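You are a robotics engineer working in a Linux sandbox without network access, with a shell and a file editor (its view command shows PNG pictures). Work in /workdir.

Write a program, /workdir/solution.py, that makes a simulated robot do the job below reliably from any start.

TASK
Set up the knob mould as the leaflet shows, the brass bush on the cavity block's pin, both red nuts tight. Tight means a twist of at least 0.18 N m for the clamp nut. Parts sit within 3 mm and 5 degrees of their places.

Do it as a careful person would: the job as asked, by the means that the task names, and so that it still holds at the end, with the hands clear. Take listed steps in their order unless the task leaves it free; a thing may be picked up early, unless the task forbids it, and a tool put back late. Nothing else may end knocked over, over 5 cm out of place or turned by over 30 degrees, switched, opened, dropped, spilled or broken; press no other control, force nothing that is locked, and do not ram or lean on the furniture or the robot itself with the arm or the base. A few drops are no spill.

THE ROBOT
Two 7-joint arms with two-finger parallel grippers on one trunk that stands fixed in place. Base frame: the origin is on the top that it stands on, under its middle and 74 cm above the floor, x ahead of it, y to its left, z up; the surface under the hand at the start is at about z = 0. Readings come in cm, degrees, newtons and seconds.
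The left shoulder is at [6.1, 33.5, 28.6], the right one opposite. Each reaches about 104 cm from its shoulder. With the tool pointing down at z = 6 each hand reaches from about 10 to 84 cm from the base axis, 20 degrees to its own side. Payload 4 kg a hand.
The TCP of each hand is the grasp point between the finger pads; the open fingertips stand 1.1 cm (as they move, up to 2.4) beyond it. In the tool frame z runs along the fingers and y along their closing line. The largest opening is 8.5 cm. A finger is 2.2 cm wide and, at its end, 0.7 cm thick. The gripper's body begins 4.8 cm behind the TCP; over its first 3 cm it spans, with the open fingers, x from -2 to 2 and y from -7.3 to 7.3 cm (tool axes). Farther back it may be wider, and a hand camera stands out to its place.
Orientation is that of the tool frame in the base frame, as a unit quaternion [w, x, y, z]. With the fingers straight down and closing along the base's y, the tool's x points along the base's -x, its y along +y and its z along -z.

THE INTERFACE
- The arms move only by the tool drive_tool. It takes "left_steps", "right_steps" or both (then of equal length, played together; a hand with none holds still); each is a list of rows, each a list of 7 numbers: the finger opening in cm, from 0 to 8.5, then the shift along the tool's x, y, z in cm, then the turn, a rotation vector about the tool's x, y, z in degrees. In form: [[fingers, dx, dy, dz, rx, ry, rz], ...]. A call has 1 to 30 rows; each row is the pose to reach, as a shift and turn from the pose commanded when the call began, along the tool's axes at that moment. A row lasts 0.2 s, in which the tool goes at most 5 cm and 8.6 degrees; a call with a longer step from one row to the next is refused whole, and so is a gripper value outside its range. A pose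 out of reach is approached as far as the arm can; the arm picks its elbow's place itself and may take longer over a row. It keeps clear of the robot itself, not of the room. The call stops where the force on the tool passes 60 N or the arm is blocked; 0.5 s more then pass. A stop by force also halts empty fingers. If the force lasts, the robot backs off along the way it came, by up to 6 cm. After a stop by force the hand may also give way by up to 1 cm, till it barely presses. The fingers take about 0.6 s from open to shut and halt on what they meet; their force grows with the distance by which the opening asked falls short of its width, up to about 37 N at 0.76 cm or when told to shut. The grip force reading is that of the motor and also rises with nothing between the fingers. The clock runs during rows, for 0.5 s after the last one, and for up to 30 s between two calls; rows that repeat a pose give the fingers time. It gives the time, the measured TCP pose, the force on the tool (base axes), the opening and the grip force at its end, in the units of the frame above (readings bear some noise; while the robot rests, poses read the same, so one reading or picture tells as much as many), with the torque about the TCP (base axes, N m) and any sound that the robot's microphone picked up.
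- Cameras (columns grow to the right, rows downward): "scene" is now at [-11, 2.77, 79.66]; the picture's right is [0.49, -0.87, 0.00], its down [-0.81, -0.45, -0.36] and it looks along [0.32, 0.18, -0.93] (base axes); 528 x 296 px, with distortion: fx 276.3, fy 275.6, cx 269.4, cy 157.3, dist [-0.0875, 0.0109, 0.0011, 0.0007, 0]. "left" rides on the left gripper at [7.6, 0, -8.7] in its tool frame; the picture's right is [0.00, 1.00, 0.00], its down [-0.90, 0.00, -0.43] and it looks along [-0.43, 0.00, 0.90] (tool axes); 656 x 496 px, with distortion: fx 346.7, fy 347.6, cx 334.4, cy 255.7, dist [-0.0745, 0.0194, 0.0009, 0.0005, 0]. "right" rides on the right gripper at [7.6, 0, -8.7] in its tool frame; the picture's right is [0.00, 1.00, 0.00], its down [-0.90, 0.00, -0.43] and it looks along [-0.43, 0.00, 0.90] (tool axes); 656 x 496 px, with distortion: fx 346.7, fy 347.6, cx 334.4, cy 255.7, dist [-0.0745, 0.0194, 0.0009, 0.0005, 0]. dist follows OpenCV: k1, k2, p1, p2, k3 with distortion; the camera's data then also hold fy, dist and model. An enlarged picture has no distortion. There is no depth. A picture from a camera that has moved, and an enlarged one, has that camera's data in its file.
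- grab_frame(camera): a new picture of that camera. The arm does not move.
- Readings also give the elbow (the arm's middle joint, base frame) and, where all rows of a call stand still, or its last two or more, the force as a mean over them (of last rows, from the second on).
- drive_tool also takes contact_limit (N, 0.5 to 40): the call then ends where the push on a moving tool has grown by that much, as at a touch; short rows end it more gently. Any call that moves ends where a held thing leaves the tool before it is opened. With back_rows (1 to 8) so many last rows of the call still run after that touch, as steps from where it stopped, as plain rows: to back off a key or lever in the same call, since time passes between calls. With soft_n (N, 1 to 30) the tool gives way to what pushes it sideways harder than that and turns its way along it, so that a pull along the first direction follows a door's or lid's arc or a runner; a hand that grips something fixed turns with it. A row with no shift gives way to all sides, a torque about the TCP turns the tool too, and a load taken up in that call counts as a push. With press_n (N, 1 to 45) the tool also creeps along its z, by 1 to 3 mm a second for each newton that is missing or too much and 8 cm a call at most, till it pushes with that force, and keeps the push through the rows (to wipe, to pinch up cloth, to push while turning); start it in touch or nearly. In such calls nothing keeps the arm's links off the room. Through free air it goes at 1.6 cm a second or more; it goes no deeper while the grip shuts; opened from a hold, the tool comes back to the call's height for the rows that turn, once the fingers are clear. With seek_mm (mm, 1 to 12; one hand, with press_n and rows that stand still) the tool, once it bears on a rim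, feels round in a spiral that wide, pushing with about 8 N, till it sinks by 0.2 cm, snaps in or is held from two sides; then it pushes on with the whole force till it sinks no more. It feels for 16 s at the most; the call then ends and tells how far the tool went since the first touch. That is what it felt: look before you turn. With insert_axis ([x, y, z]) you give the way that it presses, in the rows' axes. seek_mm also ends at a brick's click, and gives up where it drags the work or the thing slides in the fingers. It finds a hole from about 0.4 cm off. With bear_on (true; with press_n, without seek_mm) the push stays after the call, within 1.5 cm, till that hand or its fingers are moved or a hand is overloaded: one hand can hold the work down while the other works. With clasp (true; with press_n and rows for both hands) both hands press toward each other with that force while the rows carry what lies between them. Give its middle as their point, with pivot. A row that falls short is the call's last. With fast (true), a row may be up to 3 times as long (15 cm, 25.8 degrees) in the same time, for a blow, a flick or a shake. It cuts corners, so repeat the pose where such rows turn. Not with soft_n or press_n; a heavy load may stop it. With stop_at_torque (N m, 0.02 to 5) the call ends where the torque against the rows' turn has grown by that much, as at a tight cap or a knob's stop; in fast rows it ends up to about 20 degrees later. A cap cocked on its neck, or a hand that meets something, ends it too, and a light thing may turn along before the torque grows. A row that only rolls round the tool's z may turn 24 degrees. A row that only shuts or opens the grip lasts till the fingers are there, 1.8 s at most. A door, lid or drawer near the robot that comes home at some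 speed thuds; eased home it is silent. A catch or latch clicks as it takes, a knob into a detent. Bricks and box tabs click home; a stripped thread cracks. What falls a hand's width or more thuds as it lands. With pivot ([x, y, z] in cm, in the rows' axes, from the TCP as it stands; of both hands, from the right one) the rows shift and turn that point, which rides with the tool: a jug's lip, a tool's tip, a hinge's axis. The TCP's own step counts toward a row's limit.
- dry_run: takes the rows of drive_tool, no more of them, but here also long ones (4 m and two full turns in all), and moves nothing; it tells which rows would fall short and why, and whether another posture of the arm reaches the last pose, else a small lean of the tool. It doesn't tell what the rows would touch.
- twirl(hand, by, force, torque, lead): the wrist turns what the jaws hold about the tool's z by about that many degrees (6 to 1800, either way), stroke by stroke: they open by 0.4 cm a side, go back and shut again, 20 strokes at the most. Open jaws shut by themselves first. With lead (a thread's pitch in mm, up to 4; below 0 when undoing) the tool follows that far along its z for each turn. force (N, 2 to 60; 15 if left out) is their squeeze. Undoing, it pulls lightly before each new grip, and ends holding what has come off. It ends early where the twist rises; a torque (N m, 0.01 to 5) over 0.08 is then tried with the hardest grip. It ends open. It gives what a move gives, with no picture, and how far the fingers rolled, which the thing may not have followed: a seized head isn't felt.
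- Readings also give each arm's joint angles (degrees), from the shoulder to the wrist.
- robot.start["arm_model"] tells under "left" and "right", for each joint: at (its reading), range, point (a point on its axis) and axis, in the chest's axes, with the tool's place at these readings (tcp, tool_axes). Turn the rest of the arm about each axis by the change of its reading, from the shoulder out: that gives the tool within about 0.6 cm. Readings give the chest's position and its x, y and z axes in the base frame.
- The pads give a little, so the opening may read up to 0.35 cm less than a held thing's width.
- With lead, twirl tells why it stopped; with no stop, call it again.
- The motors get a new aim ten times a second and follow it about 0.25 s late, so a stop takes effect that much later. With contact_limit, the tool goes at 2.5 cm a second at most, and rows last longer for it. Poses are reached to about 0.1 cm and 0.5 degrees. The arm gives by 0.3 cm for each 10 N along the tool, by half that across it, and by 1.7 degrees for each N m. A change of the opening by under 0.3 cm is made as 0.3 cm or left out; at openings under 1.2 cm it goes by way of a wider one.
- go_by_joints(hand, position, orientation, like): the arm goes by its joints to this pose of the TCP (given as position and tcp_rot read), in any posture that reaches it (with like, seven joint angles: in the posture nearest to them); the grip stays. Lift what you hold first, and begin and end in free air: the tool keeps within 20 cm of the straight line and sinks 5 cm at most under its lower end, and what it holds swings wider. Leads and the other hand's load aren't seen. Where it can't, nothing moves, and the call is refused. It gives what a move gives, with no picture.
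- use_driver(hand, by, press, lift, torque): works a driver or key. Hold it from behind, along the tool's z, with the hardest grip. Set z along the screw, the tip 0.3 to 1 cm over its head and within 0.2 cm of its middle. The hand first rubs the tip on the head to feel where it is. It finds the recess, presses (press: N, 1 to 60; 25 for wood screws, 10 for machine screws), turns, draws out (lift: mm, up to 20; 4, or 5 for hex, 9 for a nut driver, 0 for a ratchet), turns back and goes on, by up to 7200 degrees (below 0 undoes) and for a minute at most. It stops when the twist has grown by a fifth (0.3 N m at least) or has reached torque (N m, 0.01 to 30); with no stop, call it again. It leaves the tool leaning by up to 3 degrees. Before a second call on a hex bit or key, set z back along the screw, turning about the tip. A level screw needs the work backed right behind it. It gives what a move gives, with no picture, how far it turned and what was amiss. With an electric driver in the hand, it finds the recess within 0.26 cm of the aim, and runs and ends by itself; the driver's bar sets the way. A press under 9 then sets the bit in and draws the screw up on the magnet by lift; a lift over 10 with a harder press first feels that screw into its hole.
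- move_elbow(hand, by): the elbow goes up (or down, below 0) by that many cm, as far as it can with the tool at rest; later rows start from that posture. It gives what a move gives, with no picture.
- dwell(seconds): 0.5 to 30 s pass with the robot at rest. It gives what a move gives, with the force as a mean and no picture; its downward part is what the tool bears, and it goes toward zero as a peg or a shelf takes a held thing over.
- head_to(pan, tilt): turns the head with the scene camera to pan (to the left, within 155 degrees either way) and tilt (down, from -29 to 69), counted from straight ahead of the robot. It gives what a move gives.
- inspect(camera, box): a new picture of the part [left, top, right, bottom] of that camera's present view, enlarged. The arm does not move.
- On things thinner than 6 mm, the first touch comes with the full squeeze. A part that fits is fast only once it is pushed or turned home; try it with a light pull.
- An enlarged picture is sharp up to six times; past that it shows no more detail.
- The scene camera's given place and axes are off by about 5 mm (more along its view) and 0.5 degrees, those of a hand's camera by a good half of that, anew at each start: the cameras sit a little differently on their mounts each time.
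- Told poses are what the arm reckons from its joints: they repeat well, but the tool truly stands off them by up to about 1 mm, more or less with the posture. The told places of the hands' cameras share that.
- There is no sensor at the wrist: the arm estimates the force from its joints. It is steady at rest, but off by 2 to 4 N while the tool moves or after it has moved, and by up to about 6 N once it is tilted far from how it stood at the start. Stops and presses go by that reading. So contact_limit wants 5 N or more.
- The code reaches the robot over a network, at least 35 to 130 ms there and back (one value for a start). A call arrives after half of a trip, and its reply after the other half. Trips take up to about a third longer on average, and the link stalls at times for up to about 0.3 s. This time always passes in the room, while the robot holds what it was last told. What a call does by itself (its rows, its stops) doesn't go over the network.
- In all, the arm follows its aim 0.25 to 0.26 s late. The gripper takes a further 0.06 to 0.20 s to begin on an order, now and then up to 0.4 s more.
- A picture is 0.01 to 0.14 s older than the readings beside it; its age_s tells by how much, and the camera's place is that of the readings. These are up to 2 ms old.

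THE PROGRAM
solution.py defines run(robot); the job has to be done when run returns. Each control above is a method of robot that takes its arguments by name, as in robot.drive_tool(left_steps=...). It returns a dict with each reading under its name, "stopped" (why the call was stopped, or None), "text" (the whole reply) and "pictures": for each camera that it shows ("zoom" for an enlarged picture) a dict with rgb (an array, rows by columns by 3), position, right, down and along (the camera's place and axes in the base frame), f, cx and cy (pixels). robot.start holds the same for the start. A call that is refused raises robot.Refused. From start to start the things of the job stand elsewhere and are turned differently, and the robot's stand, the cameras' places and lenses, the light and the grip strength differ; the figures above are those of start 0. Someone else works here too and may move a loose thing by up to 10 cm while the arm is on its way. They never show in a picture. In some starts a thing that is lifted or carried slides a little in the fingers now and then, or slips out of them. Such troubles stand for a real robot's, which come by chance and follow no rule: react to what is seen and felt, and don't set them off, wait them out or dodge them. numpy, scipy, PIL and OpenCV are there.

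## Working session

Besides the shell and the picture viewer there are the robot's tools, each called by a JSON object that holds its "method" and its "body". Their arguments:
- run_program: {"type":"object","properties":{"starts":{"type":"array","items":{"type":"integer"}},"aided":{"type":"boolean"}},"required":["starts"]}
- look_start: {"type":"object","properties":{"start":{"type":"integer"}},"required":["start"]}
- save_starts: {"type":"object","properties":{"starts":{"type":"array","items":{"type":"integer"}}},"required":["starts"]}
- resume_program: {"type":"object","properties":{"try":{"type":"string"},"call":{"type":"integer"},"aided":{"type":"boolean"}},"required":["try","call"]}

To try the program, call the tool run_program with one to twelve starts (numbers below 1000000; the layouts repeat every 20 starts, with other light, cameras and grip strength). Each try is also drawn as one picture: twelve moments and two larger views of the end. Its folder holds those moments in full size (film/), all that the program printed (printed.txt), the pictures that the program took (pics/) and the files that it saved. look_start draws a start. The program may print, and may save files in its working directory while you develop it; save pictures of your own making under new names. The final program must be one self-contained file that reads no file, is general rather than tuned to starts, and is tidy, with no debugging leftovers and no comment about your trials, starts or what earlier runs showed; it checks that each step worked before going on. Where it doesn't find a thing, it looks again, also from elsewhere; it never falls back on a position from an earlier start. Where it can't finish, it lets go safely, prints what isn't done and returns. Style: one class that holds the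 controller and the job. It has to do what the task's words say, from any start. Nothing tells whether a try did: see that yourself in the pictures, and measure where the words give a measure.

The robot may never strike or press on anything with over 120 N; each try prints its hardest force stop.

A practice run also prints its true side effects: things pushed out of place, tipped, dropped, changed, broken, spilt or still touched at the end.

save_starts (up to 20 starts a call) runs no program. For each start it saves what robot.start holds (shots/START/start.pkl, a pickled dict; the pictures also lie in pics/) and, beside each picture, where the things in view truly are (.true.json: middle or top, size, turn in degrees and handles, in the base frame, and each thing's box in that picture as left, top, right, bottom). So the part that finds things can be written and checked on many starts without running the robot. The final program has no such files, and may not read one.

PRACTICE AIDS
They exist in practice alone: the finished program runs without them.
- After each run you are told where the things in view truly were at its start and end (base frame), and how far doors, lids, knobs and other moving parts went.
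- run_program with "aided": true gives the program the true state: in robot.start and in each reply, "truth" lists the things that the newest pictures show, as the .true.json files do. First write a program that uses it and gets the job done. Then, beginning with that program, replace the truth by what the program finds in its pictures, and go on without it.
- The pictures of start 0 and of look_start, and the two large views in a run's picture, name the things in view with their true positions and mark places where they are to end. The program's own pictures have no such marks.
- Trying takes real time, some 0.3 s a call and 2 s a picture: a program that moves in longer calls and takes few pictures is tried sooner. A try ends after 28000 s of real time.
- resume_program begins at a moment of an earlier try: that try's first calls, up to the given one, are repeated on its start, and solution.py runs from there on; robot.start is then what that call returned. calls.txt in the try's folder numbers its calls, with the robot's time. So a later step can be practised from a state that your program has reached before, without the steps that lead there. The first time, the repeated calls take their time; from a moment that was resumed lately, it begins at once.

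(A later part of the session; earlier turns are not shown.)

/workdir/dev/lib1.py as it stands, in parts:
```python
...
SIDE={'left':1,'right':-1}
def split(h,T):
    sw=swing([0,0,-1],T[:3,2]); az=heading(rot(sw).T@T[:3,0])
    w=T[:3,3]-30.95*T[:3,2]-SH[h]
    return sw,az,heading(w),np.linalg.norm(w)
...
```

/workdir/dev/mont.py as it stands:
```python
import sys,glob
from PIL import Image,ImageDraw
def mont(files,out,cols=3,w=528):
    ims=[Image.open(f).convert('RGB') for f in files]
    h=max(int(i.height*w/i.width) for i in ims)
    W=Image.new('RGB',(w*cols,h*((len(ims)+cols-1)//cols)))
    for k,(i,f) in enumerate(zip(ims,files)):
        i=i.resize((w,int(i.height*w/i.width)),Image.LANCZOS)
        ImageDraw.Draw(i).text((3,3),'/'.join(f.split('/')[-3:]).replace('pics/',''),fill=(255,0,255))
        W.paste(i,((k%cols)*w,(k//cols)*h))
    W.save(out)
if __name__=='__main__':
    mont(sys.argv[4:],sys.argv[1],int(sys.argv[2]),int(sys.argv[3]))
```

{"method": "run_program", "body": {"starts": [20,21,22,23,24,25,26,27,28,29], "aided": true}}

```text
start 20: the program ran to its end; ended at 98 s after 85 calls; force stops 0; side effects: none; picture: runs/009_start20/film.png
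truly, at the start (base frame, cm): mould bolster middle [25.0, 16.0, 4.6], turned -178.0 degrees; cavity block middle [15.2, -8.7, 2.1], turned -135.0 degrees; brass bush middle [15.3, 10.1, 0.8], turned -88.0 degrees; upper mould half middle [34.0, 27.9, 2.6], turned -18.0 degrees; sprue bush middle [30.8, -18.0, 2.2], turned -85.0 degrees; clamp nut middle [40.6, -0.2, 1.9], turned 144.0 degrees; clamp nut middle [36.8, 17.3, 1.9], turned -71.0 degrees; leaflet middle [57.7, 4.8, 13.3], turned -88.0 degrees; mould kit board middle [31.2, 8.2, 1.2], turned -91.0 degrees; microfibre cloth middle [30.8, -36.3, 2.0], its own corners [[29.7, -34.8, 0.1], [25.3, -43.2, 0.1], [38.0, -37.7, 0.1], [37.3, -26.0, 0.1]], 22% lying open
truly, at the end (base frame, cm): mould bolster middle [25.0, 16.0, 4.6], turned -178.0 degrees; cavity block middle [15.2, -8.7, 2.1], turned -135.0 degrees; brass bush middle [15.3, 10.1, 0.8], turned -88.0 degrees; upper mould half middle [34.0, 27.9, 2.6], turned -18.0 degrees; sprue bush middle [30.8, -18.0, 2.2], turned -85.0 degrees; clamp nut middle [40.6, -0.2, 1.9], turned 144.0 degrees; clamp nut middle [36.8, 17.3, 1.9], turned -71.0 degrees; microfibre cloth middle [30.8, -36.3, 2.0], its own corners [[29.7, -34.8, 0.1], [25.3, -43.2, 0.1], [38.0, -37.7, 0.1], [37.3, -26.0, 0.1]], 22% lying open
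dry right [15.3 10.1 13. ] -162 right hand would fall short: row 9, 10 (row 9: the arm would meet the robot's body; short by 0.2 cm and 36.0 degrees; another posture of the arm reaches the las

start 21: the program ran to its end; ended at 93 s after 82 calls; force stops 0; side effects: none; picture: runs/009_start21/film.png
truly, at the start (base frame, cm): mould bolster middle [20.3, 2.6, 4.3], turned -109.0 degrees; guide pin middle [29.4, -0.7, 3.2], turned 59.0 degrees; guide pin middle [30.0, 29.3, 3.2], turned 73.0 degrees; cavity block middle [30.0, -14.0, 2.7], turned -109.0 degrees; brass bush middle [20.5, -12.7, 0.8], turned -90.0 degrees; upper mould half middle [42.3, 23.5, 2.6], turned -34.0 degrees; sprue bush middle [24.5, -24.7, 2.2], turned 75.0 degrees; clamp nut middle [47.0, -8.8, 1.9], turned -169.0 degrees; clamp nut middle [41.8, 4.9, 1.9], turned 93.0 degrees; leaflet middle [62.7, 1.7, 13.3], turned -90.0 degrees; mould kit board middle [35.9, 1.0, 1.2], turned -90.0 degrees; microfibre cloth middle [35.8, -46.3, 2.0], its own corners [[34.6, -44.8, 0.1], [30.3, -53.2, 0.1], [43.0, -47.7, 0.1], [42.3, -36.0, 0.1]], 22% lying open
truly, at the end (base frame, cm): mould bolster middle [20.3, 2.6, 4.3], turned -109.0 degrees; guide pin middle [29.4, -0.7, 3.2], turned 59.0 degrees; guide pin middle [30.0, 29.3, 3.2], turned 73.0 degrees; cavity block middle [30.0, -14.0, 2.7], turned -109.0 degrees; brass bush middle [20.5, -12.7, 0.8], turned -90.0 degrees; upper mould half middle [42.3, 23.5, 2.6], turned -34.0 degrees; sprue bush middle [24.5, -24.7, 2.2], turned 75.0 degrees; clamp nut middle [47.0, -8.8, 1.9], turned -169.0 degrees; clamp nut middle [41.8, 4.9, 1.9], turned 93.0 degrees; microfibre cloth middle [35.8, -46.3, 2.0],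 its own corners [[34.6, -44.8, 0.1], [30.3, -53.2, 0.1], [43.0, -47.7, 0.1], [42.3, -36.0, 0.1]], 22% lying open

start 22: the program ran to its end; ended at 99 s after 84 calls; force stops 0; side effects: none; picture: runs/009_start22/film.png
truly, at the start (base frame, cm): mould bolster middle [24.5, -3.0, 4.6], turned 104.0 degrees; cavity block middle [24.8, -22.1, 2.7], turned 111.0 degrees; brass bush middle [30.1, -20.7, 2.0], turned 80.0 degrees; upper mould half middle [42.3, 18.5, 2.6], turned -3.0 degrees; sprue bush middle [34.8, -32.1, 2.2], turned -23.0 degrees; clamp nut middle [34.1, 5.6, 1.9], turned -72.0 degrees; clamp nut middle [48.4, 0.4, 1.9], turned 6.0 degrees; leaflet middle [62.2, -2.4, 13.3], turned -90.0 degrees; microfibre cloth middle [35.8, -51.3, 2.0], its own corners [[34.6, -49.8, 0.1], [30.3, -58.2, 0.1], [43.0, -52.7, 0.1], [42.3, -41.0, 0.1]], 22% lying open; mould kit board middle [35.9, -4.0, 1.2], turned -90.0 degrees
truly, at the end (base frame, cm): mould bolster middle [24.5, -3.0, 4.6], turned 104.0 degrees; guide pin middle [20.1, -16.4, 2.0], turned -175.0 degrees; cavity block middle [24.8, -22.1, 2.7], turned 111.0 degrees; brass bush middle [30.1, -20.7, 2.0], turned 80.0 degrees; upper mould half middle [42.3, 18.5, 2.6], turned -3.0 degrees; sprue bush middle [34.8, -32.1, 2.2], turned -23.0 degrees; clamp nut middle [34.1, 5.6, 1.9], turned -72.0 degrees; clamp nut middle [48.4, 0.4, 1.9], turned 6.0 degrees; microfibre cloth middle [35.8, -51.3, 2.0], its own corners [[34.6, -49.8, 0.1], [30.3, -58.2, 0.1], [43.0, -52.7, 0.1], [42.3, -41.0, 0.1]], 22% lying open

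start 23: the program ran to its end; ended at 98 s after 87 calls; force stops 0; side effects: none; picture: runs/009_start23/film.png
truly, at the start (base frame, cm): mould bolster middle [20.2, 8.2, 4.6], turned 81.0 degrees; cavity block middle [14.3, -15.0, 2.7], turned 8.0 degrees; upper mould half middle [30.1, 26.2, 2.6], turned -121.0 degrees; sprue bush middle [23.0, -28.1, 2.2], turned -8.0 degrees; clamp nut middle [28.8, -11.0, 1.9], turned 54.0 degrees; clamp nut middle [34.5, 10.5, 1.9], turned 91.0 degrees; leaflet middle [53.3, -1.0, 13.3], turned -91.0 degrees; mould kit board middle [25.9, 1.0, 1.2], turned -90.0 degrees
truly, at the end (base frame, cm): mould bolster middle [20.2, 8.2, 4.6], turned 81.0 degrees; cavity block middle [14.3, -15.0, 2.7], turned 8.0 degrees; upper mould half middle [30.1, 26.2, 2.6], turned -121.0 degrees; sprue bush middle [23.0, -28.1, 2.2], turned -8.0 degrees; clamp nut middle [28.8, -11.0, 1.9], turned 54.0 degrees; clamp nut middle [34.5, 10.5, 1.9], turned 91.0 degrees; microfibre cloth middle [25.8, -46.3, 2.0], its own corners [[24.7, -44.8, 0.1], [20.3, -53.2, 0.1], [33.1, -47.6, 0.1], [32.3, -35.9, 0.1]], 22% lying open
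dry right [11.  12.2 13. ] -156 right hand would fall short: row 8 (row 8: the arm would meet the robot's body; short by 0.1 cm and 28.0 degrees; another posture of the arm reaches the last po
dry left [ 23.  -28.1  13. ] 45 left hand would fall short: row 8 (row 8: joint 7 at its end (1 is at the shoulder); short by 0.9 cm and 31.0 degrees; another posture of the arm reaches the la
dry left [ 28.8 -11.   13. ] -3 left hand would fall short: row 8 (row 8: joint 6, 7 at its end (1 is at the shoulder); short by 0.4 cm and 67.0 degrees; another posture of the arm reaches the

start 24: the program ran to its end; ended at 99 s after 84 calls; force stops 0; side effects: none; picture: runs/009_start24/film.png
truly, at the start (base frame, cm): mould bolster middle [23.8, 9.8, 4.6], turned -88.0 degrees; cavity block middle [15.2, 9.2, 2.3], turned 96.0 degrees; upper mould half middle [34.9, 35.1, 2.6], turned -175.0 degrees; sprue bush middle [26.4, -17.1, 2.2], turned 41.0 degrees; clamp nut middle [28.8, -1.6, 1.9], turned 20.0 degrees; clamp nut middle [40.8, 17.5, 1.9], turned 10.0 degrees; leaflet middle [57.2, 7.5, 13.3], turned -89.0 degrees; mould kit board middle [30.3, 10.0, 1.2], turned -88.0 degrees; microfibre cloth middle [30.8, -41.3, 2.0], its own corners [[29.7, -39.8, 0.1], [25.3, -48.2, 0.1], [38.0, -42.7, 0.1], [37.3, -31.0, 0.1]], 22% lying open
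truly, at the end (base frame, cm): mould bolster middle [23.8, 9.8, 4.6], turned -88.0 degrees; cavity block middle [15.2, 9.2, 2.3], turned 96.0 degrees; brass bush middle [21.2, -2.6, 2.0], turned -157.0 degrees; upper mould half middle [34.9, 35.1, 2.6], turned -175.0 degrees; sprue bush middle [26.4, -17.1, 2.2], turned 41.0 degrees; clamp nut middle [28.8, -1.6, 1.9], turned 20.0 degrees; clamp nut middle [40.8, 17.5, 1.9], turned 10.0 degrees; microfibre cloth middle [30.8, -41.3, 2.0], its own corners [[29.7, -39.8, 0.1], [25.3, -48.2, 0.1], [38.0, -42.7, 0.1], [37.3, -31.0, 0.1]], 22% lying open
dry right [27.2  8.4 16. ] -22 right hand would fall short: row 8 (row 8: joint 6, 7 at its end (1 is at the shoulder); short by 0.2 cm and 43.0 degrees; another posture of the arm reaches th
dry right [11.5 19.5 13. ] -156 right hand would fall short: row 8 (row 8: the arm would meet the robot's body; short by 0.2 cm and 36.0 degrees; another posture of the arm reaches the last po
dry left [40.8 17.5 13. ] 95 left hand would fall short: row 8, 9 (row 8: joint 6, 7 at its end (1 is at the shoulder); short by 0.2 cm and 9.0 degrees; another posture of the arm reaches t

start 25: the program ran to its end; ended at 81 s after 84 calls; force stops 0; side effects: none; picture: runs/009_start25/film.png
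truly, at the start (base frame, cm): mould bolster middle [29.4, 11.0, 4.6], turned -90.0 degrees; guide pin middle [23.5, 14.1, 3.2], turned 28.0 degrees; cavity block middle [16.3, 6.5, 1.5], turned 83.0 degrees; upper mould half middle [43.6, 26.8, 2.6], turned -51.0 degrees; sprue bush middle [35.0, -13.4, 2.2], turned 68.0 degrees; clamp nut middle [32.5, -0.8, 1.9], turned -133.0 degrees; clamp nut middle [48.9, 11.4, 1.9], turned -88.0 degrees; mould kit board middle [35.9, 11.0, 1.2], turned -90.0 degrees; leaflet middle [62.7, 12.8, 13.3], turned -92.0 degrees; printed pot middle [83.0, 11.8, 42.8], turned -46.0 degrees; microfibre cloth middle [35.8, -36.3, 2.0], its own corners [[34.7, -34.8, 0.1], [30.3, -43.2, 0.1], [43.1, -37.6, 0.1], [42.3, -25.9, 0.1]], 22% lying open
truly, at the end (base frame, cm): mould bolster middle [29.4, 11.0, 4.6], turned -90.0 degrees; cavity block middle [16.3, 6.5, 1.5], turned 83.0 degrees; brass bush middle [19.4, -0.1, 0.8], turned -52.0 degrees; upper mould half middle [43.6, 26.8, 2.6], turned -51.0 degrees; sprue bush middle [35.0, -13.4, 2.2], turned 68.0 degrees; clamp nut middle [32.5, -0.8, 1.9], turned -133.0 degrees; clamp nut middle [48.9, 11.4, 1.9], turned -88.0 degrees; microfibre cloth middle [35.8, -36.3, 2.0], its own corners [[34.7, -34.8, 0.1], [30.3, -43.2, 0.1], [43.1, -37.6, 0.1], [42.3, -25.9, 0.1]], 22% lying open
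dry right [23.5 14.1 13. ] -170 right hand would fall short: row 9, 10 (row 9: the arm would meet the robot's body; short by 0.1 cm and 38.0 degrees; another posture of the arm reaches the las
dry right [18.4 12.4 13. ] -165 right hand would fall short: row 9 (row 9: the arm would meet the robot's body; short by 0.2 cm and 25.0 degrees; another posture of the arm reaches the last po
dry left [32.  13.7 16. ] 46 left hand would fall short: row 8 (row 8: joint 6, 7 at its end (1 is at the shoulder); short by 0.1 cm and 22.0 degrees; another posture of the arm reaches the
dry left [43.6 26.8 13. ] 50 left hand would fall short: row 9 (row 9: joint 6, 7 at its end (1 is at the shoulder); short by 0.5 cm and 51.0 degrees; another posture of the arm reaches the

start 26: the program ran to its end; ended at 89 s after 83 calls; force stops 0; side effects: none; picture: runs/009_start26/film.png
truly, at the start (base frame, cm): mould bolster middle [29.4, 11.0, 4.6], turned -90.0 degrees; cavity block middle [17.2, 20.1, 1.5], turned 49.0 degrees; upper mould half middle [37.4, 38.1, 2.6], turned 180.0 degrees; sprue bush middle [35.2, -10.5, 2.2], turned 135.0 degrees; clamp nut middle [38.8, 24.3, 1.9], turned -156.0 degrees; clamp nut middle [39.4, 13.7, 1.9], turned 98.0 degrees; leaflet middle [63.3, 9.4, 13.3], turned -91.0 degrees; mould kit board middle [35.9, 11.0, 1.2], turned -90.0 degrees; microfibre cloth middle [35.8, -36.3, 2.0], its own corners [[34.7, -34.8, 0.1], [30.3, -43.2, 0.1], [43.0, -37.7, 0.1], [42.3, -26.0, 0.1]], 22% lying open
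truly, at the end (base frame, cm): mould bolster middle [29.4, 11.0, 4.6], turned -90.0 degrees; cavity block middle [17.2, 20.1, 1.5], turned 49.0 degrees; brass bush middle [23.3, -7.0, 2.0], turned -142.0 degrees; upper mould half middle [37.4, 38.1, 2.6], turned 180.0 degrees; sprue bush middle [35.2, -10.5, 2.2], turned 135.0 degrees; clamp nut middle [38.8, 24.3, 1.9], turned -156.0 degrees; clamp nut middle [39.4, 13.7, 1.9], turned 98.0 degrees; microfibre cloth middle [35.8, -36.3, 2.0], its own corners [[34.7, -34.8, 0.1], [30.3, -43.2, 0.1], [43.0, -37.7, 0.1], [42.3, -26.0, 0.1]], 22% lying open

start 27: the program ran to its end; ended at 87 s after 86 calls; force stops 0; side effects: none; picture: runs/009_start27/film.png
truly, at the start (base frame, cm): mould bolster middle [27.9, 8.4, 4.6], turned -56.0 degrees; cavity block middle [22.9, -5.3, 2.7], turned -36.0 degrees; brass bush middle [20.2, -10.6, 0.8], turned 20.0 degrees; upper mould half middle [35.2, 32.8, 2.6], turned -175.0 degrees; sprue bush middle [28.6, -20.8, 2.2], turned -151.0 degrees; clamp nut middle [41.0, 14.6, 1.9], turned 19.0 degrees; clamp nut middle [48.2, -0.9, 1.9], turned -17.0 degrees; leaflet middle [63.4, 7.9, 13.3], turned -90.0 degrees; mould kit board middle [35.9, 6.0, 1.2], turned -90.0 degrees; microfibre cloth middle [35.8, -41.3, 2.0], its own corners [[34.7, -39.8, 0.1], [30.3, -48.2, 0.1], [43.0, -42.7, 0.1], [42.3, -31.0, 0.1]], 22% lying open; printed vase middle [83.0, -2.6, 45.3], turned -75.0 degrees; printed pot middle [83.0, 6.8, 42.8], turned -46.0 degrees
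truly, at the end (base frame, cm): mould bolster middle [27.9, 8.4, 4.6], turned -56.0 degrees; cavity block middle [22.9, -5.3, 2.7], turned -36.0 degrees; upper mould half middle [35.2, 32.8, 2.6], turned -175.0 degrees; sprue bush middle [28.6, -20.8, 2.2], turned -151.0 degrees; clamp nut middle [41.0, 14.6, 1.9], turned 19.0 degrees; clamp nut middle [48.2, -0.9, 1.9], turned -17.0 degrees; microfibre cloth middle [35.8, -41.3, 2.0], its own corners [[34.7, -39.8, 0.1], [30.3, -48.2, 0.1], [43.0, -42.7, 0.1], [42.3, -31.0, 0.1]], 22% lying open
dry right [16.   3.5 13. ] -165 right hand would fall short: row 9, 10, 11, 12 (row 9: the arm would meet the robot's body; short by 0.6 cm and 78.0 degrees; another posture of the arm reaches
dry left [22.9 -5.3 13. ] 173 left hand would fall short: row 8, 9, 10 (row 8: the arm would meet the robot's body; short by 0.2 cm and 43.0 degrees; another posture of the arm reaches the l
dry left [ 20.2 -10.6  13. ] -132 left hand would fall short: row 8 (row 8: the arm would meet the robot's body; short by 0.2 cm and 83.0 degrees; another posture of the arm reaches the last pos

start 28: the program ran to its end; ended at 89 s after 82 calls; force stops 0; side effects: none; picture: runs/009_start28/film.png
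truly, at the start (base frame, cm): mould bolster middle [28.7, -0.3, 4.6], turned -91.0 degrees; guide pin middle [22.4, 15.7, 3.2], turned 145.0 degrees; cavity block middle [22.9, -11.9, 2.7], turned -96.0 degrees; upper mould half middle [42.8, 13.9, 2.6], turned 12.0 degrees; sprue bush middle [24.1, -30.2, 2.2], turned 9.0 degrees; clamp nut middle [38.5, 25.9, 1.9], turned -46.0 degrees; clamp nut middle [32.2, 13.5, 1.9], turned -8.0 degrees; leaflet middle [62.3, -2.2, 13.3], turned -91.0 degrees; mould kit board middle [35.2, -0.4, 1.2], turned -91.0 degrees; microfibre cloth middle [35.8, -46.3, 2.0], its own corners [[34.6, -44.8, 0.1], [30.3, -53.2, 0.1], [43.0, -47.7, 0.1], [42.3, -36.0, 0.1]], 22% lying open
truly, at the end (base frame, cm): mould bolster middle [28.7, -0.3, 4.6], turned -91.0 degrees; cavity block middle [22.9, -11.9, 2.7], turned -96.0 degrees; upper mould half middle [42.8, 13.9, 2.6], turned 12.0 degrees; sprue bush middle [24.1, -30.2, 2.2], turned 9.0 degrees; clamp nut middle [38.5, 25.9, 1.9], turned -46.0 degrees; clamp nut middle [32.2, 13.5, 1.9], turned -8.0 degrees; microfibre cloth middle [35.8, -46.3, 2.0], its own corners [[34.6, -44.8, 0.1], [30.3, -53.2, 0.1], [43.0, -47.7, 0.1], [42.3, -36.0, 0.1]], 22% lying open

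start 29: the program ran to its end; ended at 95 s after 87 calls; force stops 0; side effects: none; picture: runs/009_start29/film.png
truly, at the start (base frame, cm): mould bolster middle [17.0, 0.3, 4.1], turned 161.0 degrees; cavity block middle [21.3, -16.0, 2.7], turned 61.0 degrees; upper mould half middle [34.1, 20.4, 2.6], turned 88.0 degrees; sprue bush middle [35.8, -13.1, 2.2], turned 50.0 degrees; clamp nut middle [44.3, 15.3, 1.9], turned -71.0 degrees; clamp nut middle [37.0, -6.4, 1.9], turned 112.0 degrees; leaflet middle [62.5, -8.3, 13.3], turned -92.0 degrees; mould kit board middle [34.3, 3.7, 1.2], turned -91.0 degrees; microfibre cloth middle [35.8, -46.3, 2.0], its own corners [[34.6, -44.8, 0.1], [30.3, -53.2, 0.1], [43.0, -47.7, 0.1], [42.3, -36.0, 0.1]], 22% lying open
truly, at the end (base frame, cm): mould bolster middle [17.0, 0.3, 4.1], turned 161.0 degrees; guide pin middle [17.3, -11.2, 2.0], turned -83.0 degrees; cavity block middle [21.3, -16.0, 2.7], turned 61.0 degrees; upper mould half middle [34.1, 20.4, 2.6], turned 88.0 degrees; sprue bush middle [35.8, -13.1, 2.2], turned 50.0 degrees; clamp nut middle [44.3, 15.3, 1.9], turned -71.0 degrees; clamp nut middle [37.0, -6.4, 1.9], turned 112.0 degrees; microfibre cloth middle [35.8, -46.3, 2.0], its own corners [[34.6, -44.8, 0.1], [30.3, -53.2, 0.1], [43.0, -47.7, 0.1], [42.3, -36.0, 0.1]], 22% lying open
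dry right [21.  10.1 13. ] -169 right hand would fall short: row 8, 9, 10, 11 (row 8: the arm would meet the robot's body; short by 0.5 cm and 78.0 degrees; another posture of the arm reaches 
dry left [44.3 15.3 13. ] -145 left hand would fall short: row 8, 9, 10 (row 8: joint 6, 7 at its end (1 is at the shoulder); short by 0.3 cm and 37.0 degrees; another posture of the arm reac
```

{"method": "run_program", "body": {"starts": [30,31,32,33,35,36,37,38,39], "aided": true}}

```text
start 30: the program ran to its end; ended at 102 s after 84 calls; force stops 0; side effects: none; picture: runs/010_start30/film.png
truly, at the start (base frame, cm): mould bolster middle [14.0, -3.5, 4.2], turned 164.0 degrees; cavity block middle [23.4, -18.1, 2.7], turned -19.0 degrees; upper mould half middle [32.2, 5.0, 2.6], turned 16.0 degrees; sprue bush middle [22.9, -34.9, 2.2], turned -152.0 degrees; clamp nut middle [28.7, -10.5, 1.9], turned 14.0 degrees; clamp nut middle [36.3, -15.5, 1.9], turned 38.0 degrees; leaflet middle [58.2, 2.9, 13.3], turned -90.0 degrees; microfibre cloth middle [30.8, -51.3, 2.0], its own corners [[29.6, -49.8, 0.1], [25.3, -58.2, 0.1], [38.0, -52.7, 0.1], [37.3, -41.0, 0.1]], 22% lying open; mould kit board middle [30.3, -5.8, 1.2], turned -87.0 degrees
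truly, at the end (base frame, cm): mould bolster middle [14.0, -3.5, 4.2], turned 164.0 degrees; cavity block middle [23.4, -18.1, 2.7], turned -19.0 degrees; brass bush middle [18.7, -27.4, 2.0], turned 28.0 degrees; upper mould half middle [32.2, 5.0, 2.6], turned 16.0 degrees; sprue bush middle [22.9, -34.9, 2.2], turned -152.0 degrees; clamp nut middle [28.7, -10.5, 1.9], turned 14.0 degrees; clamp nut middle [36.3, -15.5, 1.9], turned 38.0 degrees; microfibre cloth middle [30.8, -51.3, 2.0], its own corners [[29.6, -49.8, 0.1], [25.3, -58.2, 0.1], [38.0, -52.7, 0.1], [37.3, -41.0, 0.1]], 22% lying open
dry right [21.3  9.3 13. ] 130 right hand would fall short: row 8, 9 (row 8: the arm would meet the robot's body; short by 1.0 cm and 95.0 degrees; another posture of the arm reaches the last
dry right [12.3 10.  13. ] -158 right hand would fall short: row 8 (row 8: the arm would meet the robot's body; short by 0.1 cm and 24.0 degrees; another posture of the arm reaches the last po
dry left [32.2  5.  13. ] -168 left hand would fall short: row 8, 9 (row 8: joint 6, 7 at its end (1 is at the shoulder); short by 0.0 cm and 16.0 degrees; another posture of the arm reaches

start 31: the program ran to its end; ended at 104 s after 85 calls; force stops 0; side effects: none; picture: runs/010_start31/film.png
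truly, at the start (base frame, cm): mould bolster middle [18.5, 0.3, 4.0], turned 120.0 degrees; guide pin middle [28.8, 4.2, 3.2], turned -179.0 degrees; cavity block middle [30.1, -1.9, 2.7], turned -166.0 degrees; upper mould half middle [40.6, 18.8, 2.6], turned 27.0 degrees; sprue bush middle [39.7, -19.5, 2.2], turned 9.0 degrees; clamp nut middle [35.5, -11.3, 1.9], turned 120.0 degrees; clamp nut middle [44.6, 2.5, 1.9], turned 159.0 degrees; microfibre cloth middle [35.8, -46.3, 2.0], its own corners [[34.6, -44.8, 0.1], [30.3, -53.2, 0.1], [43.0, -47.7, 0.1], [42.3, -36.0, 0.1]], 22% lying open; leaflet middle [62.2, -0.2, 13.3], turned -88.0 degrees; mould kit board middle [35.9, 1.0, 1.2], turned -90.0 degrees
truly, at the end (base frame, cm): mould bolster middle [18.5, 0.3, 4.0], turned 120.0 degrees; guide pin middle [28.8, 4.2, 3.2], turned -179.0 degrees; cavity block middle [30.1, -1.9, 2.7], turned -166.0 degrees; brass bush middle [20.0, -19.5, 0.8], turned -105.0 degrees; upper mould half middle [40.6, 18.8, 2.6], turned 27.0 degrees; sprue bush middle [39.7, -19.5, 2.2], turned 9.0 degrees; clamp nut middle [35.5, -11.3, 1.9], turned 120.0 degrees; clamp nut middle [44.6, 2.5, 1.9], turned 159.0 degrees; microfibre cloth middle [35.8, -46.3, 2.0], its own corners [[34.6, -44.8, 0.1], [30.3, -53.2, 0.1], [43.0, -47.7, 0.1], [42.3, -36.0, 0.1]], 22% lying open
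dry left [ 21.1 -15.4  13. ] 167 left hand would fall short: row 9, 10 (row 9: the arm would meet the robot's body; short by 0.2 cm and 39.0 degrees; another posture of the arm reaches the last

start 32: the program ran to its end; ended at 86 s after 81 calls; force stops 0; side effects: none; picture: runs/010_start32/film.png
truly, at the start (base frame, cm): mould bolster middle [18.2, -3.8, 4.1], turned -162.0 degrees; guide pin middle [16.7, 4.1, 2.0], turned -26.0 degrees; guide pin middle [23.6, 17.1, 3.2], turned 77.0 degrees; cavity block middle [24.8, -17.0, 2.7], turned 69.0 degrees; brass bush middle [19.8, -13.5, 0.8], turned 169.0 degrees; upper mould half middle [35.8, 27.8, 2.6], turned 103.0 degrees; sprue bush middle [39.5, -17.6, 2.2], turned 101.0 degrees; clamp nut middle [40.5, -8.1, 1.9], turned 77.0 degrees; clamp nut middle [44.4, 12.0, 1.9], turned 115.0 degrees; leaflet middle [62.1, 1.6, 13.3], turned -90.0 degrees; mould kit board middle [35.9, 1.0, 1.2], turned -90.0 degrees; microfibre cloth middle [35.8, -46.3, 2.0], its own corners [[34.6, -44.8, 0.1], [30.3, -53.2, 0.1], [43.0, -47.7, 0.1], [42.3, -36.0, 0.1]], 22% lying open
truly, at the end (base frame, cm): mould bolster middle [18.2, -3.8, 4.1], turned -162.0 degrees; guide pin middle [16.7, 4.1, 2.0], turned -26.0 degrees; guide pin middle [23.6, 17.1, 3.2], turned 77.0 degrees; cavity block middle [24.8, -17.0, 2.7], turned 69.0 degrees; brass bush middle [19.8, -13.5, 0.8], turned 169.0 degrees; upper mould half middle [35.8, 27.8, 2.6], turned 103.0 degrees; sprue bush middle [39.5, -17.6, 2.2], turned 101.0 degrees; clamp nut middle [40.5, -8.1, 1.9], turned 77.0 degrees; clamp nut middle [44.4, 12.0, 1.9], turned 115.0 degrees; microfibre cloth middle [35.8, -46.3, 2.0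], its own corners [[34.6, -44.8, 0.1], [30.3, -53.2, 0.1], [43.0, -47.7, 0.1], [42.3, -36.0, 0.1]], 22% lying open
dry right [23.6 17.1 13. ] -169 right hand would fall short: row 8, 9, 10 (row 8: the arm would meet the robot's body; short by 0.3 cm and 75.0 degrees; another posture of the arm reaches the 
dry left [21.7 -2.7 15.5] 18 left hand would fall short: row 8 (row 8: joint 6, 7 at its end (1 is at the shoulder); short by 0.1 cm and 32.0 degrees; another posture of the arm reaches the
dry left [ 19.8 -13.5  13. ] 166 left hand would fall short: row 8 (row 8: the arm would meet the robot's body; short by 0.1 cm and 26.0 degrees; another posture of the arm reaches the last pos

start 33: the program ran to its end; ended at 87 s after 73 calls; force stops 0; side effects: none; picture: runs/010_start33/film.png
truly, at the start (base frame, cm): mould bolster middle [14.3, -16.6, 4.1], turned -1.0 degrees; guide pin middle [18.8, -31.0, 3.2], turned 166.0 degrees; cavity block middle [13.5, 5.5, 1.5], turned -58.0 degrees; brass bush middle [25.1, -4.2, 2.0], turned 23.0 degrees; upper mould half middle [28.7, 14.5, 2.6], turned -132.0 degrees; sprue bush middle [35.5, -25.6, 2.2], turned 46.0 degrees; clamp nut middle [28.2, -18.0, 1.9], turned -80.0 degrees; clamp nut middle [43.9, -13.2, 1.9], turned -168.0 degrees; leaflet middle [57.5, -10.4, 13.3], turned -90.0 degrees; microfibre cloth middle [30.8, -56.3, 2.0], its own corners [[29.7, -54.8, 0.1], [25.3, -63.2, 0.1], [38.1, -57.6, 0.1], [37.3, -45.9, 0.1]], 22% lying open; mould kit board middle [31.9, -11.9, 1.2], turned -90.0 degrees
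truly, at the end (base frame, cm): mould bolster middle [14.3, -16.6, 4.1], turned -1.0 degrees; guide pin middle [18.8, -31.0, 3.2], turned 166.0 degrees; cavity block middle [13.5, 5.5, 1.5], turned -58.0 degrees; brass bush middle [25.1, -4.2, 2.0], turned 23.0 degrees; upper mould half middle [28.7, 14.5, 2.6], turned -132.0 degrees; sprue bush middle [35.5, -25.6, 2.2], turned 46.0 degrees; clamp nut middle [28.2, -18.0, 1.9], turned -80.0 degrees; clamp nut middle [43.9, -13.2, 1.9], turned -168.0 degrees; microfibre cloth middle [30.8, -56.3, 2.0], its own corners [[29.7, -54.8, 0.1], [25.3, -63.2, 0.1], [38.1, -57.6, 0.1], [37.3, -45.9, 0.1]], 22% lying open
dry left [ 18.8 -31.   13. ] 161 left hand would fall short: row 8, 9, 10 (row 8: the arm would meet the other arm; short by 1.3 cm and 18.0 degrees; no clear posture reaches the last pose from

start 35: the program ran to its end; ended at 94 s after 85 calls; force stops 0; side effects: none; picture: runs/010_start35/film.png
truly, at the start (base frame, cm): mould bolster middle [28.3, 1.2, 4.6], turned 93.0 degrees; guide pin middle [20.2, -10.5, 2.0], turned 62.0 degrees; cavity block middle [25.5, -15.5, 2.7], turned 76.0 degrees; brass bush middle [19.9, -2.8, 0.8], turned -48.0 degrees; upper mould half middle [39.6, 18.8, 2.6], turned 27.0 degrees; sprue bush middle [33.0, -27.8, 2.2], turned 137.0 degrees; clamp nut middle [43.3, -13.8, 1.9], turned 124.0 degrees; clamp nut middle [37.8, -16.7, 1.9], turned 118.0 degrees; leaflet middle [63.3, -3.0, 13.3], turned -91.0 degrees; mould kit board middle [35.9, -4.0, 1.2], turned -90.0 degrees; microfibre cloth middle [35.8, -51.3, 2.0], its own corners [[34.7, -49.8, 0.1], [30.3, -58.2, 0.1], [43.1, -52.6, 0.1], [42.3, -40.9, 0.1]], 22% lying open
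truly, at the end (base frame, cm): mould bolster middle [28.3, 1.2, 4.6], turned 93.0 degrees; cavity block middle [25.5, -15.5, 2.7], turned 76.0 degrees; brass bush middle [19.9, -2.8, 0.8], turned -48.0 degrees; upper mould half middle [39.6, 18.8, 2.6], turned 27.0 degrees; sprue bush middle [33.0, -27.8, 2.2], turned 137.0 degrees; clamp nut middle [43.3, -13.8, 1.9], turned 124.0 degrees; clamp nut middle [37.8, -16.7, 1.9], turned 118.0 degrees; microfibre cloth middle [35.8, -51.3, 2.0], its own corners [[34.7, -49.8, 0.1], [30.3, -58.2, 0.1], [43.1, -52.6, 0.1], [42.3, -40.9, 0.1]], 22% lying open
dry left [ 20.2 -10.5  13. ] 168 left hand would fall short: row 8, 9, 10 (row 8: the arm would meet the robot's body; short by 0.3 cm and 49.0 degrees; another posture of the arm reaches the l
dry left [19.9 -2.8 13. ] -129 left hand would fall short: row 8 (row 8: the arm would meet the robot's body; short by 0.4 cm and 74.0 degrees; another posture of the arm reaches the last pos

start 36: the program ran to its end; ended at 93 s after 82 calls; force stops 0; side effects: none; picture: runs/010_start36/film.png
truly, at the start (base frame, cm): mould bolster middle [14.3, 8.9, 4.1], turned -55.0 degrees; guide pin middle [25.8, 8.9, 3.2], turned 155.0 degrees; cavity block middle [19.5, -12.1, 2.7], turned 5.0 degrees; brass bush middle [14.2, -10.2, 0.8], turned -161.0 degrees; upper mould half middle [32.3, 21.8, 2.6], turned 95.0 degrees; sprue bush middle [38.5, -8.3, 2.2], turned 68.0 degrees; clamp nut middle [29.3, 4.9, 1.9], turned 40.0 degrees; clamp nut middle [35.1, 11.4, 1.9], turned 105.0 degrees; leaflet middle [56.8, 3.5, 13.3], turned -91.0 degrees; mould kit board middle [30.9, 6.0, 1.2], turned -90.0 degrees
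truly, at the end (base frame, cm): mould bolster middle [14.3, 8.9, 4.1], turned -55.0 degrees; guide pin middle [25.8, 8.9, 3.2], turned 155.0 degrees; cavity block middle [19.5, -12.1, 2.7], turned 5.0 degrees; brass bush middle [14.2, -10.2, 0.8], turned -161.0 degrees; upper mould half middle [32.3, 21.8, 2.6], turned 95.0 degrees; sprue bush middle [38.5, -8.3, 2.2], turned 68.0 degrees; clamp nut middle [29.3, 4.9, 1.9], turned 40.0 degrees; clamp nut middle [35.1, 11.4, 1.9], turned 105.0 degrees; microfibre cloth middle [30.8, -41.3, 2.0], its own corners [[29.7, -39.8, 0.1], [25.3, -48.2, 0.1], [38.0, -42.7, 0.1], [37.3, -31.0, 0.1]], 22% lying open

start 37: the program ran to its end; ended at 102 s after 85 calls; force stops 0; side effects: none; picture: runs/010_start37/film.png
truly, at the start (base frame, cm): mould bolster middle [15.7, 15.3, 4.0], turned -52.0 degrees; guide pin middle [30.3, 11.9, 3.2], turned 12.0 degrees; cavity block middle [28.6, -4.3, 2.7], turned 25.0 degrees; brass bush middle [23.1, -2.2, 2.0], turned 51.0 degrees; upper mould half middle [35.8, 26.5, 2.6], turned -177.0 degrees; sprue bush middle [24.6, -28.5, 2.2], turned 122.0 degrees; clamp nut middle [33.5, 4.4, 1.9], turned -153.0 degrees; clamp nut middle [43.7, 6.9, 1.9], turned 155.0 degrees; leaflet middle [62.5, -2.1, 13.3], turned -88.0 degrees; mould kit board middle [35.9, 1.0, 1.2], turned -90.0 degrees; microfibre cloth middle [35.8, -46.3, 2.0], its own corners [[34.6, -44.8, 0.1], [30.3, -53.2, 0.1], [43.0, -47.7, 0.1], [42.3, -36.0, 0.1]], 22% lying open
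truly, at the end (base frame, cm): mould bolster middle [15.7, 15.3, 4.0], turned -52.0 degrees; guide pin middle [30.3, 11.9, 3.2], turned 12.0 degrees; cavity block middle [28.6, -4.3, 2.7], turned 25.0 degrees; upper mould half middle [35.8, 26.5, 2.6], turned -177.0 degrees; sprue bush middle [24.6, -28.5, 2.2], turned 122.0 degrees; clamp nut middle [33.5, 4.4, 1.9], turned -153.0 degrees; clamp nut middle [43.7, 6.9, 1.9], turned 155.0 degrees; microfibre cloth middle [35.8, -46.3, 2.0], its own corners [[34.6, -44.8, 0.1], [30.3, -53.2, 0.1], [43.0, -47.7, 0.1], [42.3, -36.0, 0.1]], 22% lying open
dry left [ 24.6 -28.5  13. ] 47 left hand would fall short: row 8 (row 8: joint 7 at its end (1 is at the shoulder); short by 1.0 cm and 33.0 degrees; another posture of the arm reaches the la

start 38: the program ran to its end; ended at 93 s after 85 calls; force stops 0; side effects: none; picture: runs/010_start38/film.png
truly, at the start (base frame, cm): mould bolster middle [21.2, 3.4, 4.2], turned 105.0 degrees; guide pin middle [30.3, 23.3, 3.2], turned 43.0 degrees; cavity block middle [26.6, -11.8, 2.7], turned 135.0 degrees; brass bush middle [27.1, -18.2, 2.0], turned 40.0 degrees; upper mould half middle [44.4, 20.5, 2.6], turned -73.0 degrees; sprue bush middle [27.1, -24.5, 2.2], turned -19.0 degrees; clamp nut middle [35.7, 7.7, 1.9], turned 70.0 degrees; clamp nut middle [43.7, 1.4, 1.9], turned -15.0 degrees; leaflet middle [63.2, 2.5, 13.3], turned -90.0 degrees; mould kit board middle [36.9, 5.2, 1.2], turned -90.0 degrees; microfibre cloth middle [35.8, -41.3, 2.0], its own corners [[34.7, -39.8, 0.1], [30.3, -48.2, 0.1], [43.1, -42.6, 0.1], [42.3, -30.9, 0.1]], 22% lying open
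truly, at the end (base frame, cm): mould bolster middle [21.2, 3.4, 4.2], turned 105.0 degrees; guide pin middle [30.3, 23.3, 3.2], turned 43.0 degrees; cavity block middle [26.6, -11.8, 2.7], turned 135.0 degrees; brass bush middle [27.1, -18.2, 2.0], turned 40.0 degrees; upper mould half middle [44.4, 20.5, 2.6], turned -73.0 degrees; sprue bush middle [27.1, -24.5, 2.2], turned -19.0 degrees; clamp nut middle [35.7, 7.7, 1.9], turned 70.0 degrees; clamp nut middle [43.7, 1.4, 1.9], turned -15.0 degrees; microfibre cloth middle [35.8, -41.3, 2.0], its own corners [[34.7, -39.8, 0.1], [30.3, -48.2, 0.1], [43.1, -42.6, 0.1], [42.3, -30.9, 0.1]], 22% lying open
dry right [18.2 19.2 13. ] -163 right hand would fall short: row 8, 9, 10 (row 8: the arm would meet the robot's body; short by 0.9 cm and 55.0 degrees; another posture of the arm reaches the

start 39: the program ran to its end; ended at 96 s after 86 calls; force stops 0; side effects: none; picture: runs/010_start39/film.png
truly, at the start (base frame, cm): mould bolster middle [21.2, -1.8, 4.5], turned 3.0 degrees; cavity block middle [20.5, -16.1, 2.7], turned 88.0 degrees; upper mould half middle [32.6, 15.1, 2.6], turned 102.0 degrees; sprue bush middle [30.8, -33.7, 2.2], turned -129.0 degrees; clamp nut middle [36.9, -0.9, 1.9], turned -80.0 degrees; clamp nut middle [27.8, -20.1, 1.9], turned 75.0 degrees; leaflet middle [58.0, -11.8, 13.3], turned -92.0 degrees; microfibre cloth middle [30.8, -56.3, 2.0], its own corners [[29.7, -54.8, 0.1], [25.3, -63.2, 0.1], [38.1, -57.6, 0.1], [37.3, -45.9, 0.1]], 22% lying open; mould kit board middle [30.9, -9.0, 1.2], turned -90.0 degrees
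truly, at the end (base frame, cm): mould bolster middle [21.2, -1.8, 4.5], turned 3.0 degrees; cavity block middle [20.5, -16.1, 2.7], turned 88.0 degrees; brass bush middle [11.4, -0.9, 0.8], turned -172.0 degrees; upper mould half middle [32.6, 15.1, 2.6], turned 102.0 degrees; sprue bush middle [30.8, -33.7, 2.2], turned -129.0 degrees; clamp nut middle [36.9, -0.9, 1.9], turned -80.0 degrees; clamp nut middle [27.8, -20.1, 1.9], turned 75.0 degrees; microfibre cloth middle [30.8, -56.3, 2.0], its own corners [[29.7, -54.8, 0.1], [25.3, -63.2, 0.1], [38.1, -57.6, 0.1], [37.3, -45.9, 0.1]], 22% lying open
dry right [36.9 -0.9 13. ] 107 right hand would fall short: row 9, 10 (row 9: joint 6, 7 at its end (1 is at the shoulder); short by 1.0 cm and 71.0 degrees; another posture of the arm reache
dry left [24.6 -0.3 15.9] 23 left hand would fall short: row 8 (row 8: joint 6, 7 at its end (1 is at the shoulder); short by 0.1 cm and 30.0 degrees; another posture of the arm reaches the
dry left [ 27.8 -20.1  13. ] -128 left hand would fall short: row 8, 9 (row 8: joint 7 at its end (1 is at the shoulder); short by 1.2 cm and 92.0 degrees; another posture of the arm reaches the
dry left [11.4 -0.9 13. ] 159 left hand would fall short: row 8, 9, 10 (row 8: the arm would meet the robot's body; short by 0.2 cm and 60.0 degrees; another posture of the arm reaches the l
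dry left [ 13.6 -27.5  13. ] 157 left hand would fall short: row 7, 8, 9, 10 (row 7: the arm would meet the other arm; short by 0.4 cm and 4.0 degrees; no clear posture reaches the last pose fr
dry left [ 13.6 -27.5  13. ] -143 left hand would fall short: row 7, 8 (row 7: the arm would meet the other arm; short by 3.7 cm and 25.0 degrees; no clear posture reaches the last pose from her
dry left [ 13.6 -27.5  13. ] 37 left hand would fall short: row 3 (row 3: the arm would meet the robot's body; short by 3.0 cm and 0.0 degrees; no clear posture reaches the last pose from here
dry left [ 13.6 -27.5  13. ] -83 left hand would fall short: row 5 (row 5: the arm would meet the robot's body; short by 4.0 cm and 18.0 degrees; no clear posture reaches the last pose from her
dry left [ 13.6 -27.5  13. ] -23 left hand would fall short: row 3 (row 3: the arm would meet the robot's body; short by 4.7 cm and 11.0 degrees; no clear posture reaches the last pose from her
```

```bash
cd /workdir
cat > dev/data.py <<'EOF'
import glob,pickle,json,numpy as np,cv2
def load(d):
    I=pickle.load(open(d+'/index.pkl','rb'))
    F=sorted(glob.glob(d+'/pics/*_zoom.png'))
    assert len(F)==len(I['log']),(d,len(F),len(I['log']))
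    for f,e in zip(F,I['log']):
        p=json.load(open(f[:-4]+'.json')); p={k:(np.array(v) if isinstance(v,list) else v) for k,v in p.items()}
        p['rgb']=cv2.imread(f)[:,:,::-1].copy(); e['pic']=p; e['file']=f
    return I
DIRS=sorted(glob.glob('/workdir/runs/008_*')+glob.glob('/workdir/runs/009_*')+glob.glob('/workdir/runs/010_*'),key=lambda d:int(d.split('start')[1])%20)
EOF
cd dev; python3 -c "
from data import *
for i,d in enumerate(DIRS):
    I=load(d)
    print(i,[e['cam'][0] for e in I['log'] if e['tag']=='cal'].count('r'),[e['cam'][0] for e in I['log'] if e['tag']=='cal'].count('l'),[(t['name'][:5],*t['centre'],t['tilt']) for t in I['truth'] if t['name'] in('guide pin','brass bush')], I['mount']['left'][:3,3].round(2))
p=I['log'][1]['pic'];print({k:v for k,v in p.items() if k!='rgb'});p=I['log'][0]['pic'];print({k:v for k,v in p.items() if k!='rgb'})
"
```

```text
0 6 6 [('brass', 15.3, 10.1, 0.8, 90), ('guide', 13.2, 0.4, 2.0, 0), ('guide', 11.2, 5.8, 2.0, 0)] [ 7.61 -0.03 -8.74]
1 6 6 [('guide', 29.4, -0.7, 3.2, 0), ('guide', 30.0, 29.3, 3.2, 0), ('brass', 20.5, -12.7, 0.8, 0)] [ 7.63 -0.   -8.71]
2 6 6 [('brass', 30.1, -20.7, 2.0, 0), ('guide', 17.0, -9.3, 2.0, 0), ('guide', 20.1, -16.4, 2.0, 0)] [ 7.62  0.04 -8.74]
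3 6 6 [('brass', 9.9, -13.8, 0.8, 0), ('guide', 11.2, 6.6, 2.0, 0), ('guide', 11.0, 12.2, 2.0, 0)] [ 7.61 -0.04 -8.74]
4 5 6 [('guide', 11.5, 19.5, 2.0, 0), ('guide', 11.8, 12.3, 2.0, 0), ('brass', 21.2, -2.6, 2.0, 0)] [ 7.66 -0.02 -8.73]
5 6 5 [('guide', 23.5, 14.1, 3.2, 0), ('guide', 18.4, 12.4, 2.0, 0), ('brass', 19.4, -0.1, 0.8, 0)] [ 7.6   0.02 -8.77]
6 6 6 [('guide', 19.0, -4.5, 2.0, 0), ('guide', 22.7, 7.5, 3.2, 0), ('brass', 23.3, -7.0, 2.0, 0)] [ 7.61 -0.04 -8.75]
7 6 6 [('brass', 20.2, -10.6, 0.8, 0), ('guide', 16.0, 3.5, 2.0, 0), ('guide', 17.4, 12.5, 2.0, 0)] [ 7.62  0.   -8.73]
8 6 6 [('guide', 17.7, 15.9, 2.0, 0), ('guide', 22.4, 15.7, 3.2, 0), ('brass', 21.6, -4.0, 2.0, 0)] [ 7.64 -0.05 -8.73]
9 6 6 [('brass', 27.2, -8.4, 2.0, 0), ('guide', 17.3, -11.2, 2.0, 0), ('guide', 21.0, 10.1, 3.2, 0)] [ 7.63 -0.04 -8.72]
10 6 6 [('guide', 21.3, 9.3, 3.2, 0), ('guide', 12.3, 10.0, 2.0, 0), ('brass', 18.7, -27.4, 2.0, 0)] [ 7.62 -0.05 -8.76]
11 6 6 [('guide', 21.1, -15.4, 2.0, 0), ('guide', 28.8, 4.2, 3.2, 0), ('brass', 20.0, -19.5, 0.8, 0)] [ 7.64 -0.02 -8.69]
12 6 5 [('guide', 16.7, 4.1, 2.0, 0), ('guide', 23.6, 17.1, 3.2, 0), ('brass', 19.8, -13.5, 0.8, 0)] [ 7.62  0.05 -8.72]
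13 2 6 [('guide', 18.8, -31.0, 3.2, 0), ('guide', 14.9, 0.1, 2.0, 0), ('brass', 25.1, -4.2, 2.0, 0)] [ 7.65  0.04 -8.73]
14 6 6 [('brass', 8.9, -16.8, 0.8, 0), ('guide', 18.9, 2.6, 3.2, 0), ('guide', 6.8, 15.5, 2.0, 0)] [ 7.59 -0.02 -8.73]
15 6 6 [('guide', 17.7, 7.3, 2.0, 0), ('guide', 20.2, -10.5, 2.0, 0), ('brass', 19.9, -2.8, 0.8, 0)] [ 7.62  0.   -8.71]
16 6 6 [('guide', 25.8, 8.9, 3.2, 0), ('guide', 11.5, 18.6, 2.0, 0), ('brass', 14.2, -10.2, 0.8, 0)] [ 7.64  0.02 -8.7 ]
17 6 6 [('guide', 19.4, 0.3, 2.0, 0), ('guide', 30.3, 11.9, 3.2, 0), ('brass', 23.1, -2.2, 2.0, 0)] [ 7.64  0.01 -8.73]
18 6 6 [('guide', 30.3, 23.3, 3.2, 0), ('brass', 27.1, -18.2, 2.0, 0), ('guide', 18.2, 19.2, 2.0, 0)] [ 7.6   0.04 -8.74]
19 6 5 [('guide', 15.6, -13.1, 2.0, 0), ('brass', 11.4, -0.9, 0.8, 0), ('guide', 13.6, -27.5, 2.0, 0)] [ 7.66 -0.01 -8.73]
{'position': array([-9.9 ,  0.  , 79.96]), 'right': array([-5.e-04, -1.e+00,  0.e+00]), 'down': array([-9.129e-01,  4.000e-04, -4.081e-01]), 'along': array([ 4.081e-01, -2.000e-04, -9.129e-01]), 'f': 1169.4, 'cx': 762.1, 'cy': 358.8, 'age_s': 0.039}
{'position': array([-9.900e+00, -1.000e-02,  7.996e+01]), 'right': array([-5.e-04, -1.e+00,  0.e+00]), 'down': array([-9.129e-01,  5.000e-04, -4.081e-01]), 'along': array([ 4.081e-01, -2.000e-04, -9.129e-01]), 'f': 213.7, 'cx': 271.4, 'cy': 158.8, 'age_s': 0.042}
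```

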